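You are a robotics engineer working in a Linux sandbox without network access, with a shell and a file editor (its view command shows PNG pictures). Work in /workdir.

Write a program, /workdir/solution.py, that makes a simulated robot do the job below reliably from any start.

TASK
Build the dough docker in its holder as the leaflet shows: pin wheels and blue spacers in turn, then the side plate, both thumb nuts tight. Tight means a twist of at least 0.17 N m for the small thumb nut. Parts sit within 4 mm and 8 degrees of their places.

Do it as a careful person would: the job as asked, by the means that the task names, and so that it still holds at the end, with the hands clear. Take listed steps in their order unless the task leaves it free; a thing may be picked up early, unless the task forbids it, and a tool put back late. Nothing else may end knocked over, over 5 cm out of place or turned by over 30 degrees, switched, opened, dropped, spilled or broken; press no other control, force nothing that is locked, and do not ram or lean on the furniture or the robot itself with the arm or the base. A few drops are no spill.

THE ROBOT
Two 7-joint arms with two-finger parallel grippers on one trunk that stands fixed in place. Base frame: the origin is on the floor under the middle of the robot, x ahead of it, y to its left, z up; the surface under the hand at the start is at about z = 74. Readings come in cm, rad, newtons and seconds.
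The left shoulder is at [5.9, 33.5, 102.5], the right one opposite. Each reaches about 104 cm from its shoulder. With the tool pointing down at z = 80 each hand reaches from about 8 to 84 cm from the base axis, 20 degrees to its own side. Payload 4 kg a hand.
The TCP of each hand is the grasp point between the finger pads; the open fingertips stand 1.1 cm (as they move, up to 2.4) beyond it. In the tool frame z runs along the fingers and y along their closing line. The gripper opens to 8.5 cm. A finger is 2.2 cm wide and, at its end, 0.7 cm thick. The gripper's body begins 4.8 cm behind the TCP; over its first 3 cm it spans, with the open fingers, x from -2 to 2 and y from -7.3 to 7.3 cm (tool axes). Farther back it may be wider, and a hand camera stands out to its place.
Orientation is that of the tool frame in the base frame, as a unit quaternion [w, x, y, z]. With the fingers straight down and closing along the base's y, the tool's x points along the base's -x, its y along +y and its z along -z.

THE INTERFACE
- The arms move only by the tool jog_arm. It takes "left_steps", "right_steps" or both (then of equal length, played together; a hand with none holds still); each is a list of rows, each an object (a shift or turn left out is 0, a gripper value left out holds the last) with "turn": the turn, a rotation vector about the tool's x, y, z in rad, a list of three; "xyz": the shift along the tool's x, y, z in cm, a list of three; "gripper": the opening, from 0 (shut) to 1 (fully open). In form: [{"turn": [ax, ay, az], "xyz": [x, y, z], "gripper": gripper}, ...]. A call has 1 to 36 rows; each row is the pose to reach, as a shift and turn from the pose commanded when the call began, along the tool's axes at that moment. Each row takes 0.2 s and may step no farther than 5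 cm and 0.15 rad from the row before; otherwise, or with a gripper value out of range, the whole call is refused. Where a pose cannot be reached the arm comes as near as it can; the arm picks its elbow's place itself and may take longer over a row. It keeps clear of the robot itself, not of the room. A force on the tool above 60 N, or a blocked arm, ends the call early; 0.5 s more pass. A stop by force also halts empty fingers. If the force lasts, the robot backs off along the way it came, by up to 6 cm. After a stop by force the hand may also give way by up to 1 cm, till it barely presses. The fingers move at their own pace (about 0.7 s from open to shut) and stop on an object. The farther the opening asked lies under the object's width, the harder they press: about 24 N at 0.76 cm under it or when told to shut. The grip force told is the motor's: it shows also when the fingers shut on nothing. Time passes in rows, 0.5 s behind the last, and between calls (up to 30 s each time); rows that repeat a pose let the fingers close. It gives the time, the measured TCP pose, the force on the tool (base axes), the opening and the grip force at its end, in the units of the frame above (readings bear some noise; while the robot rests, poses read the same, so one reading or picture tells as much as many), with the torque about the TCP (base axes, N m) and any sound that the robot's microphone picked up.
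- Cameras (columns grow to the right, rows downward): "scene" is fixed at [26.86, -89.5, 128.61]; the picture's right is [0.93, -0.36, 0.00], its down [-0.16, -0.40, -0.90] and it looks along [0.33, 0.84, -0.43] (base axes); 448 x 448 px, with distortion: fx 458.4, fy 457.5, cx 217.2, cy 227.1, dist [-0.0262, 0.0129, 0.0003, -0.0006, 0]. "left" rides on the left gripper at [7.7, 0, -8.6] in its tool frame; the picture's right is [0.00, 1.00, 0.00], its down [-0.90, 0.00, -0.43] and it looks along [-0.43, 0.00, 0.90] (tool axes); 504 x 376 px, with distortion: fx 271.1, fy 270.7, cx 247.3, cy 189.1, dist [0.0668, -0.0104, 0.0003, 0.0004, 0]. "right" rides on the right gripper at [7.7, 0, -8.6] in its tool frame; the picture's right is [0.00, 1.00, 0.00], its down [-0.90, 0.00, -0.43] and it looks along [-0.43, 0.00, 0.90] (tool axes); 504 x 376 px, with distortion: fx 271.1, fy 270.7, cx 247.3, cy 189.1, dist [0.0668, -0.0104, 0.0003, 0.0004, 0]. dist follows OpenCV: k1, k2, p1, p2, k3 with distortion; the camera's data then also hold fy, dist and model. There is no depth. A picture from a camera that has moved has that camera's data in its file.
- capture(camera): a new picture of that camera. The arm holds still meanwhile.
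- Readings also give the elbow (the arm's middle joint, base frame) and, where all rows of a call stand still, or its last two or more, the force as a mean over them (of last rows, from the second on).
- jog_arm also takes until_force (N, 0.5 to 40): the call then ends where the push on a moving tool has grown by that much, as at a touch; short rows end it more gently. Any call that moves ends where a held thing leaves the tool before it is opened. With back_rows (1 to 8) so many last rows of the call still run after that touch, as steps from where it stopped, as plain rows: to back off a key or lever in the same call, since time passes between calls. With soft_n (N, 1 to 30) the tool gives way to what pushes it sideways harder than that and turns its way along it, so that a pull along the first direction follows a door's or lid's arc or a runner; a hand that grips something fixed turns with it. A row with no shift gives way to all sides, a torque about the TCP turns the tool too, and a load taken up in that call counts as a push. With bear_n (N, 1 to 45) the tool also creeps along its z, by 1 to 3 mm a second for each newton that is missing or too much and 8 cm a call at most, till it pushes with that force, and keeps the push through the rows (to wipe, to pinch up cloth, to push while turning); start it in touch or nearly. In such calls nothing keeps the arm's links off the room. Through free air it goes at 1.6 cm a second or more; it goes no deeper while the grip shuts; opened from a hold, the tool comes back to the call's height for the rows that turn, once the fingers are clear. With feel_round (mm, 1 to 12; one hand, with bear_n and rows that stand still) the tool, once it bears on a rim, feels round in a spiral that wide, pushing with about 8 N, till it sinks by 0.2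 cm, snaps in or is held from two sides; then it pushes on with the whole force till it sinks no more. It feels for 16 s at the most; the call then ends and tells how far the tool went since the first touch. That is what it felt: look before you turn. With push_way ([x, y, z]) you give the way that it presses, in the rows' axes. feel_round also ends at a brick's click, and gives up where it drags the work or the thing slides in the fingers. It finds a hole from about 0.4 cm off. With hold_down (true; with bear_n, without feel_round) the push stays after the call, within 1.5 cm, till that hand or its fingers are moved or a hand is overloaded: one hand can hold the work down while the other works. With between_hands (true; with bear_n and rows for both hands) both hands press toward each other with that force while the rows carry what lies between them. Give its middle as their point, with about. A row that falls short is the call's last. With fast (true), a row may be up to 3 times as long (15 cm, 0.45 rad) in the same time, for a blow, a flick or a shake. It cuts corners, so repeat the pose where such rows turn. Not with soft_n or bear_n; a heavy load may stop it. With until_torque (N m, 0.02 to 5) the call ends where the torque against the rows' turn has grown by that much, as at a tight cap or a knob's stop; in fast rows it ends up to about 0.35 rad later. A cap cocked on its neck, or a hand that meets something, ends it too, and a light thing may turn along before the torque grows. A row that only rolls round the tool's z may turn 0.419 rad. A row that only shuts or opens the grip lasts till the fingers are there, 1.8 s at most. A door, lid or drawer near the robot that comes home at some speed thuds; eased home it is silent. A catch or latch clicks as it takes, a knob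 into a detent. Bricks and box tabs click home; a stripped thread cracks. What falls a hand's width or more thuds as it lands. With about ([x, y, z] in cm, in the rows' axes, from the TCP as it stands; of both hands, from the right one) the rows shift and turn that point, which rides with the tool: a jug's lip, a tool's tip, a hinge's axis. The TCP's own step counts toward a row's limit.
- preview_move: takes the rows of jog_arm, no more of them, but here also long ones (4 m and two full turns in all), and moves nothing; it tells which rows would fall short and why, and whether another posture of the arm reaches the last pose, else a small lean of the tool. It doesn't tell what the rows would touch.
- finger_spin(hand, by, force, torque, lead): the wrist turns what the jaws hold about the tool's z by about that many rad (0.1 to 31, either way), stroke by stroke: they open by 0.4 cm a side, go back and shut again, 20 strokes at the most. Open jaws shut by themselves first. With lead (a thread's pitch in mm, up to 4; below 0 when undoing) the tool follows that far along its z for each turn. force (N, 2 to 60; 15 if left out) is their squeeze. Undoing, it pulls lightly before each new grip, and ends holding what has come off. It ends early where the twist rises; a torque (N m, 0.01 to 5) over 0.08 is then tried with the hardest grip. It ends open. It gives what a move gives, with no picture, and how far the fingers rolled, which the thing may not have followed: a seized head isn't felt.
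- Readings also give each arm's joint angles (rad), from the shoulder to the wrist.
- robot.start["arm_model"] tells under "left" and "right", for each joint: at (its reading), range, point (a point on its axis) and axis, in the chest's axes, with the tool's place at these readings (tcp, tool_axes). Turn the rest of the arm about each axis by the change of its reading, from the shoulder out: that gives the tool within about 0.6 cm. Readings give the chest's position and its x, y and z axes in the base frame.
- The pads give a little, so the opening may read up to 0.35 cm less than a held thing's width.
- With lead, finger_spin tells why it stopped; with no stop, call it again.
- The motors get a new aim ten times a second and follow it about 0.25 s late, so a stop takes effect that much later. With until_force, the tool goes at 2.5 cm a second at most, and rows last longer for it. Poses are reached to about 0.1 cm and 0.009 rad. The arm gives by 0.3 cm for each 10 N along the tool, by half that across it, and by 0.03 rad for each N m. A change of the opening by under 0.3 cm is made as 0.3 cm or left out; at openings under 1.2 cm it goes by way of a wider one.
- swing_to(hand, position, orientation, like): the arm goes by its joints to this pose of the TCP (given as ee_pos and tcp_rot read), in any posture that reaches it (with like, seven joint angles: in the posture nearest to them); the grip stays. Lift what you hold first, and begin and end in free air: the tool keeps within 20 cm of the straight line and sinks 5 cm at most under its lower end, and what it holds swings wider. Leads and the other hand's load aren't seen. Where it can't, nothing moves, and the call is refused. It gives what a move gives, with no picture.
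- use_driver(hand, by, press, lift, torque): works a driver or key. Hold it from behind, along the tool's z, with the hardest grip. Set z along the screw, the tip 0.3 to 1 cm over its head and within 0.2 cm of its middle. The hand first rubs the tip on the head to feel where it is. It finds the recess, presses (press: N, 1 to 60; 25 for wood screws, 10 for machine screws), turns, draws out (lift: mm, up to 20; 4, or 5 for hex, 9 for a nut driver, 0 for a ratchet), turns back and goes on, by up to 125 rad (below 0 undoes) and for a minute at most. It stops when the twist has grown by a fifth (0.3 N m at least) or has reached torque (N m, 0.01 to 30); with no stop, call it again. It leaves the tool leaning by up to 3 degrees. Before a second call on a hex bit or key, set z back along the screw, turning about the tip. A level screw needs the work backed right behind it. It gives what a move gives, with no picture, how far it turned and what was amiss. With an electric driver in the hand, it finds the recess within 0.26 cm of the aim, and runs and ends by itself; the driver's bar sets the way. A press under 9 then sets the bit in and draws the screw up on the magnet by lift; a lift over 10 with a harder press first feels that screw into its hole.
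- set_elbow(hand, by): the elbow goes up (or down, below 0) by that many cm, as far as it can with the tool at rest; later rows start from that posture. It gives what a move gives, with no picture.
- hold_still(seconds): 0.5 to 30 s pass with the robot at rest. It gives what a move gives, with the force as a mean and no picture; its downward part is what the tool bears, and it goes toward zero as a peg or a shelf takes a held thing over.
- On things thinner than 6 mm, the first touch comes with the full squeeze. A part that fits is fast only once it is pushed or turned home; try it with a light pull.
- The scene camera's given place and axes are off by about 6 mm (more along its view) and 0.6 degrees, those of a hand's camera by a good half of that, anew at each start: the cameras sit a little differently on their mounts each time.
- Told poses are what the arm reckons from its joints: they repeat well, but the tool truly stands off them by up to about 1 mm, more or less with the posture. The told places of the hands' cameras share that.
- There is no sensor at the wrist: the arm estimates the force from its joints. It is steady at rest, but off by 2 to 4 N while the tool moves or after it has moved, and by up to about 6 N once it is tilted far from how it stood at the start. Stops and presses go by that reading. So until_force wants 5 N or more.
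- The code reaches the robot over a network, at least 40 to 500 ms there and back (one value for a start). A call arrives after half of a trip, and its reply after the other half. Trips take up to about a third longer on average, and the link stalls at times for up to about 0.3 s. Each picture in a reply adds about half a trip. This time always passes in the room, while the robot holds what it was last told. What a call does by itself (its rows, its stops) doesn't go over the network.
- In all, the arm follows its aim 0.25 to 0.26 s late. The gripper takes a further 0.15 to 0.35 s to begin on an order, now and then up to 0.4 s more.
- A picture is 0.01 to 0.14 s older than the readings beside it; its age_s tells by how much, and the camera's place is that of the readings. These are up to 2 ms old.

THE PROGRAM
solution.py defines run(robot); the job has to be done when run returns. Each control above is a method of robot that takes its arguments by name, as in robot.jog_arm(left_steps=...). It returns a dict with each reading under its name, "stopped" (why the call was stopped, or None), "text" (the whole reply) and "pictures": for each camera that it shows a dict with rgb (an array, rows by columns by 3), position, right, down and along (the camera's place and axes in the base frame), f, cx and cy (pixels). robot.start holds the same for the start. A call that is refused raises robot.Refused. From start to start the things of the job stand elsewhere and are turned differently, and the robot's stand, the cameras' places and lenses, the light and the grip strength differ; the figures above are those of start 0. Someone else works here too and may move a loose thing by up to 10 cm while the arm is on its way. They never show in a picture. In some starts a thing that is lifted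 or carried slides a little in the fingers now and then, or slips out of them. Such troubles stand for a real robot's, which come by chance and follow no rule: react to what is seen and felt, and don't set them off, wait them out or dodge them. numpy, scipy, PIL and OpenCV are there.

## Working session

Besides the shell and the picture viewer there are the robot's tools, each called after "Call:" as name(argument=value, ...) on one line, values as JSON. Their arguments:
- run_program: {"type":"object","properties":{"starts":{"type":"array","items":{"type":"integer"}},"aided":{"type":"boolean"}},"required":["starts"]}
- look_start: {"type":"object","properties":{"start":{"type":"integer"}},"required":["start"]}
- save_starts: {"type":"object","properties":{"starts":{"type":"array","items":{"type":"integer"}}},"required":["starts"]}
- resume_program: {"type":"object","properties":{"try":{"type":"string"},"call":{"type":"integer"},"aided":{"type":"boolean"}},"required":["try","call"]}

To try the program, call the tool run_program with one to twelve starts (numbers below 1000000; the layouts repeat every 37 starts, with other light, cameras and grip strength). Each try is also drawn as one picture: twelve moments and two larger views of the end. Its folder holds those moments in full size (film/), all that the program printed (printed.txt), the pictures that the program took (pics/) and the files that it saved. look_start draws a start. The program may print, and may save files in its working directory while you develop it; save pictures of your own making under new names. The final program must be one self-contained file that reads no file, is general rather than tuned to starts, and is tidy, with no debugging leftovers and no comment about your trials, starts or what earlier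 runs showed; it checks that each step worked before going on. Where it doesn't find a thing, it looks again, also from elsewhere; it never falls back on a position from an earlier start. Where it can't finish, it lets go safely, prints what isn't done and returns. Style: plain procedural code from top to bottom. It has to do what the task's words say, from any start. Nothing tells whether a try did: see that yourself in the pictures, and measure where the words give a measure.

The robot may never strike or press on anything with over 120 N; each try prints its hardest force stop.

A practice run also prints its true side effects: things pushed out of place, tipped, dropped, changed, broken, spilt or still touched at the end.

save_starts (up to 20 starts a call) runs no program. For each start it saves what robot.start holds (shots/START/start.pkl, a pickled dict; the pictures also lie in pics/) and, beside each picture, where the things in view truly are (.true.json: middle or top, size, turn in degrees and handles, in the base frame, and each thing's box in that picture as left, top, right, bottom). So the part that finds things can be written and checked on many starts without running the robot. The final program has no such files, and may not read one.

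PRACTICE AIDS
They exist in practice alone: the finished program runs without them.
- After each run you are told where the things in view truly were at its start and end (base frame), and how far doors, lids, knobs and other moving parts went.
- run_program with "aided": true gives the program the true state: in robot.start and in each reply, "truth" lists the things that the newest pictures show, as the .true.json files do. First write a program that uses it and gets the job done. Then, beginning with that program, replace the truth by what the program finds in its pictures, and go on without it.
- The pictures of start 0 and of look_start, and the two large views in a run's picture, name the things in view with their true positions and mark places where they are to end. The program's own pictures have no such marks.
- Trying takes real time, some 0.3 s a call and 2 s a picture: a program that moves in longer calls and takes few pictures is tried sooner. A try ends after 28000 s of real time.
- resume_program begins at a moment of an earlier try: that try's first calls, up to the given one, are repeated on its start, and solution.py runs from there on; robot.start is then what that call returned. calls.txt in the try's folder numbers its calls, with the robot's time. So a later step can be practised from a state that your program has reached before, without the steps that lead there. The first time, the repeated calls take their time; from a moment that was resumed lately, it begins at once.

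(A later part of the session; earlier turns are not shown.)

```bash
cd /workdir; grep -n -B12 -A22 "fingers rolled" runs/008_start0/printed.txt | head -75 | cut -c1-330; cat runs/008_start0/calls.txt | grep -n finger_spin | head
```

```text
21- 369.6 [ 51.77 -39.86  80.75] e [-0.3  0.4 -0.6] F [-1.5, 0.9, -1.0] M [-0.12, -0.24, -0.07] w 4.03 0.1 [-0.24  0.67 -0.14  1.77  0.14  0.71  0.03]  
22- 371.4 [ 51.81 -39.9   77.7 ] e [ 0.1  0.  -1.1] F [-0.3, 0.3, -2.6] M [-0.09, -0.02, -0.03] w 4.03 0.1 [-0.23  0.73 -0.13  1.79  0.15  0.63  0.02]  
23-grip 373.1 [ 51.77 -39.92  77.84] e [-0.3 -0.2  0.3] F [0.1, -0.1, -1.4] M [-0.09, 0.04, -0.12] w 2.47 20.1 [-0.24  0.73 -0.13  1.79  0.15  0.64  0.02]  
24- 375.1 [ 51.86 -39.88  80.78] e [ 0.6  0.2 -0.3] F [0.8, 0.3, -2.3] M [-0.13, 0.23, -0.11] w 2.47 20.0 [-0.24  0.67 -0.14  1.77  0.13  0.71  0.03]  
25- 376.9 [ 51.83 -39.87  95.99] e [ 0.3  0.3 -0.1] F [-1.7, -0.3, -0.8] M [-0.08, -0.24, -0.2] w 2.47 20.1 [-0.26  0.45 -0.17  1.57  0.08  1.12  0.08]  
26- 380.0 [59.48 -4.04 96.25] e [-0.2 -0.2 -0.6] F [-0.7, -1.2, -2.7] M [0.17, -0.14, -0.24] w 2.47 19.8 [ 0.42  0.79 -0.17  0.95  0.12  1.41 -0.56]  
27- 381.8 [59.51 -4.01 94.09] e [ 0.1  0.1 -0.2] F [-0.2, 0.6, 0.1] M [-0.09, 0.0, -0.04] w 2.47 19.6 [ 0.41  0.81 -0.2   0.99  0.15  1.35 -0.58]  
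28- 385.1 [59.57 -4.03 92.88] e [ 0.7 -0.1  7.7] F [1.3, 0.2, -2.2] M [-0.08, 0.22, -0.12] w 2.45 18.5 [ 0.41  0.82 -0.19  1.01  0.15  1.32 -0.58] stopped in row 10 (right hand): the force on the tool changed by as much as was asked; the commanded pose now lies on the row's line, as far along as the tool got 
29-    ["right joints allow a turn about the tool's z of: [2.793, -4.014]", "stopped in row 10 (right hand): the force on the tool changed by as much as was asked; the commanded pose now lies on the row's line, as far along as the tool got"]
30-   T side plate [59.5, -1.4, 89.2] -90.0 0 [88.9, 89.5]
31-   T small thumb nut [59.5, -4.0, 90.8] 13.0 0 [90.1, 91.6]
32-   T docker frame [59.5, 4.2, 83.2] -90.0 0 [75.8, 90.7]
33: 444.6 [59.48 -3.99 92.83] e [-0.9  0.4 -0.5] F [0.3, 0.5, 0.1] M [-0.12, 0.06, -0.13] w 3.77 0.0 [ 0.41  0.81 -0.19  1.02  0.14  1.31 -0.01]  [('fingers rolled', 12.008), ('strokes', 6)]
34:    ['fingers rolled: 12.008', 'strokes: 6']
35-   T side plate [59.5, -1.4, 89.2] -90.0 0 [88.9, 89.5]
36-   T small thumb nut [59.5, -4.0, 90.7] 55.0 0 [89.9, 91.4]
37-   T docker frame [59.5, 4.3, 83.2] -90.0 0 [75.8, 90.7]
38: 493.4 [59.43 -4.04 92.7 ] e [-0.5 -0.5 -1.3] F [-0.7, -0.1, 0.8] M [-0.05, -0.19, -0.17] w 3.55 0.0 [ 0.69  0.81  0.43  1.06 -0.31  1.32 -2.32]  [('fingers rolled', 12.008), ('strokes', 5)]
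39:    ['fingers rolled: 12.008', 'strokes: 5']
40-   T side plate [59.5, -1.5, 89.2] -90.0 0 [88.9, 89.5]
41-   T small thumb nut [59.5, -4.0, 90.5] 87.0 0 [89.7, 91.2]
42-   T docker frame [59.5, 4.2, 83.2] -90.0 0 [75.8, 90.7]
43: 550.5 [59.33 -3.88 92.56] e [-1.   1.6 -1.4] F [0.0, 0.1, -2.7] M [0.01, 0.0, -0.16] w 3.55 0.0 [ 0.65  0.8   0.33  1.06 -0.23  1.3  -1.81]  [('fingers rolled', 12.008), ('strokes', 5)]
44:    ['fingers rolled: 12.008', 'strokes: 5']
45-   T side plate [59.5, -1.4, 89.2] -90.0 0 [88.9, 89.5]
46-   T small thumb nut [59.5, -3.9, 90.3] 120.0 0 [89.5, 91.0]
47-   T docker frame [59.5, 4.3, 83.2] -90.0 0 [75.8, 90.7]
48: 576.9 [59.33 -3.97 92.55] e [ 0.  -0.9 -0.1] F [-0.6, -1.7, -0.4] M [0.03, -0.16, -0.16] w 3.55 0.0 [ 0.48  0.79 -0.04  1.06  0.04  1.27 -0.35] the twist at the wrist rose to the torque asked for [('fingers rolled', 2.426), ('strokes', 3)]
49:    ['fingers rolled: 2.426', 'strokes: 3', 'stopped: the twist at the wrist rose to the torque asked for']
50-   T side plate [59.5, -1.4, 89.2] -90.0 0 [88.9, 89.5]
51-   T small thumb nut [59.5, -3.9, 90.2] -13.0 0 [89.5, 91.0]
52-   T docker frame [59.5, 4.3, 83.2] -90.0 0 [75.8, 90.7]
53- 579.0 [59.49 -3.99 96.02] e [-0.1  0.3  0.2] F [0.0, 1.0, 1.2] M [-0.18, -0.08, -0.21] w 3.55 0.1 [ 0.48  0.77 -0.04  0.99  0.04  1.36 -0.34]  
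54- 582.3 [ 73.65 -43.53  95.92] e [-1.5 -0.3 -0.8] F [1.5, 1.3, 2.0] M [-0.19, 0.4, -0.16] w 4.03 0.0 [-0.16  1.1   0.01  0.29 -0.01  1.75  0.15]  
55- 584.3 [ 73.68 -43.51  79.78] e [-1.2 -0.1 -0.3] F [-0.5, 0.5, 0.3] M [-0.13, -0.07, -0.09] w 4.03 0.1 [-0.16  1.15  0.    0.71 -0.01  1.29  0.15]  
56- 586.1 [ 73.73 -43.51  76.77] e [-0.7 -0.1 -0.4] F [1.6, -0.8, 0.6] M [0.05, 0.18, -0.07] w 4.03 0.0 [-0.15  1.19  0.01  0.73 -0.01  1.23  0.15]  
57-grip 588.1 [ 73.73 -43.51  76.8 ] e [-0.7 -0.1 -0.1] F [1.7, -0.9, 0.6] M [0.05, 0.18, -0.08] w 2.33 23.3 [-0.15  1.19  0.01  0.73 -0.01  1.23  0.15]  
58- 590.0 [ 73.72 -43.56  79.75] e [-0.8 -0.6 -0.6] F [-0.3, 2.4, -0.6] M [-0.34, 0.05, -0.21] w 2.33 23.3 [-0.16  1.15  0.01  0.7  -0.01  1.29  0.15]  
59- 591.9 [ 73.69 -43.48  94.54] e [ -1.1   0.2 -14.6] F [-0.3, 1.8, -2.7] M [-0.31, 0.02, -0.13] w 1.37 0.0 [-0.15  1.08  0.01  0.4  -0.01  1.66  0.15] stopped in row 5 (right hand): the held thing left the tool; the commanded pose is now the measured one [('heard', 'thud')]
60- 595.4 [59.43  1.21 96.32] e [-0.7  0.3  0.1] F [0.0, -0.9, -0.5] M [0.17, -0.08, -0.14] w 1.56 0.1 [ 0.57  0.87  0.    0.78 -0.    1.49 -0.56]  
61- 597.3 [59.4   1.13 94.17] e [-1.  -0.5  0.6] F [-1.7, 0.5, 0.7] M [-0.03, -0.33, 0.07] w 1.56 0.1 [ 0.57  0.87  0.    0.84 -0.    1.43 -0.56]  
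62- 600.7 [59.44  1.17 92.08] e [-0.6 -0.1 -0.3] F [0.2, -0.5, 0.3] M [0.09, 0.1, -0.05] w 1.56 0.0 [ 0.57  0.88  0.    0.88  0.    1.37 -0.56]  
63-    ["right joints allow a turn about the tool's z of: [2.793, -4.014]"]
64-   T side plate [59.5, -1.4, 89.2] -90.0 0 [88.9, 89.5]
65-   T small thumb nut [59.5, -3.9, 90.2] -13.0 0 [89.5, 91.0]
66-   T docker frame [59.5, 4.3, 83.2] -90.0 0 [75.8, 90.7]
67: 659.6 [59.5   1.17 92.13] e [ 0.  -0.1  0.2] F [0.6, -1.1, -0.4] M [0.14, 0.08, -0.25] w 1.27 0.1 [ 0.52  0.9  -0.12  0.87  0.09  1.39 -0.04]  [('fingers rolled', 12.008), ('strokes', 6)]
68:    ['fingers rolled: 12.008', 'strokes: 6']
69-   T side plate [59.5, -1.4, 89.2] -90.0 0 [88.9, 89.5]
70-   T small thumb nut [59.5, -4.0, 90.2] -13.0 0 [89.5, 91.0]
71-   T docker frame [59.5, 4.3, 83.2] -90.0 0 [75.8, 90.7]
72: 707.9 [59.43  1.27 92.11] e [-0.7  1.  -0.2] F [0.6, -0.6, 1.4] M [0.13, 0.06, -0.14] w 1.27 0.1 [ 0.73  0.9   0.42  0.9  -0.33  1.4  -2.41]  [('fingers rolled', 12.008), ('strokes', 5)]
73:    ['fingers rolled: 12.008', 'strokes: 5']
74-   T side plate [59.5, -1.4, 89.2] -90.0 0 [88.9, 89.5]
75-   T small thumb nut [59.5, -3.9, 90.2] -13.0 0 [89.5, 91.0]
76-   T docker frame [59.5, 4.3, 83.2] -90.0 0 [75.8, 90.7]
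77: 765.0 [59.46  1.25 92.09] e [ 0.3 -0.2 -0.2] F [-2.6, 0.8, -1.4] M [-0.09, -0.24, -0.28] w 1.27 0.1 [ 0.69  0.89  0.31  0.9  -0.24  1.38 -1.9 ]  [('fingers rolled', 12.008), ('strokes', 5)]
78:    ['fingers rolled: 12.008', 'strokes: 5']
79-   T side plate [59.4, -1.4, 89.2] -90.0 0 [88.9, 89.5]
80-   T small thumb nut [59.5, -4.0, 90.2] -13.0 0 [89.5, 91.0]
81-   T docker frame [59.5, 4.3, 83.2] -90.0 0 [75.8, 90.7]
82: 822.7 [59.45  1.27 92.06] e [-0.1  0.2 -0.3] F [-0.3, 1.4, -1.7] M [-0.19, 0.14, -0.22] w 1.27 0.1 [ 0.65  0.88  0.19  0.9  -0.14  1.37 -1.39]  [('fingers rolled', 12.008), ('strokes', 5)]
83:    ['fingers rolled: 12.008', 'strokes: 5']
84-   T side plate [59.4, -1.4, 89.2] -90.0 0 [88.9, 89.5]
85-   T small thumb nut [59.5, -3.9, 90.2] -13.0 0 [89.5, 91.0]
86-   T docker frame [59.5, 4.3, 83.2] -90.0 0 [75.8, 90.7]
87: 880.6 [59.48  1.25 92.07] e [ 0.3 -0.2  0.1] F [0.4, 2.0, 0.4] M [-0.3, 0.08, -0.28] w 1.27 0.1 [ 0.6   0.88  0.07  0.9  -0.05  1.36 -0.87]  [('fingers rolled', 12.008), ('strokes', 6)]
88:    ['fingers rolled: 12.008', 'strokes: 6']
89-   T side plate [59.5, -1.4, 89.2] -90.0 0 [88.9, 89.5]
90-   T small thumb nut [59.5, -3.9, 90.2] -13.0 0 [89.5, 91.0]
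91-   T docker frame [59.5, 4.3, 83.2] -90.0 0 [75.8, 90.7]
92: 938.7 [59.43  1.17 92.12] e [-0.5 -0.8  0.5] F [-1.0, 1.1, -1.5] M [-0.32, -0.06, -0.27] w 1.27 0.0 [ 0.55  0.87 -0.05  0.91  0.04  1.34 -0.34]  [('fingers rolled', 12.008), ('strokes', 6)]
93:    ['fingers rolled: 12.008', 'strokes: 6']
94-   T side plate [59.5, -1.4, 89.2] -90.0 0 [88.9, 89.5]
95-   T small thumb nut [59.5, -4.0, 90.2] -13.0 0 [89.5, 91.0]
228:228 444.6 s finger_spin
230:230 493.4 s finger_spin
232:232 550.5 s finger_spin
234:234 576.9 s finger_spin
252:252 659.6 s finger_spin
254:254 707.9 s finger_spin
256:256 765.0 s finger_spin
258:258 822.7 s finger_spin
260:260 880.6 s finger_spin
262:262 938.7 s finger_spin
```

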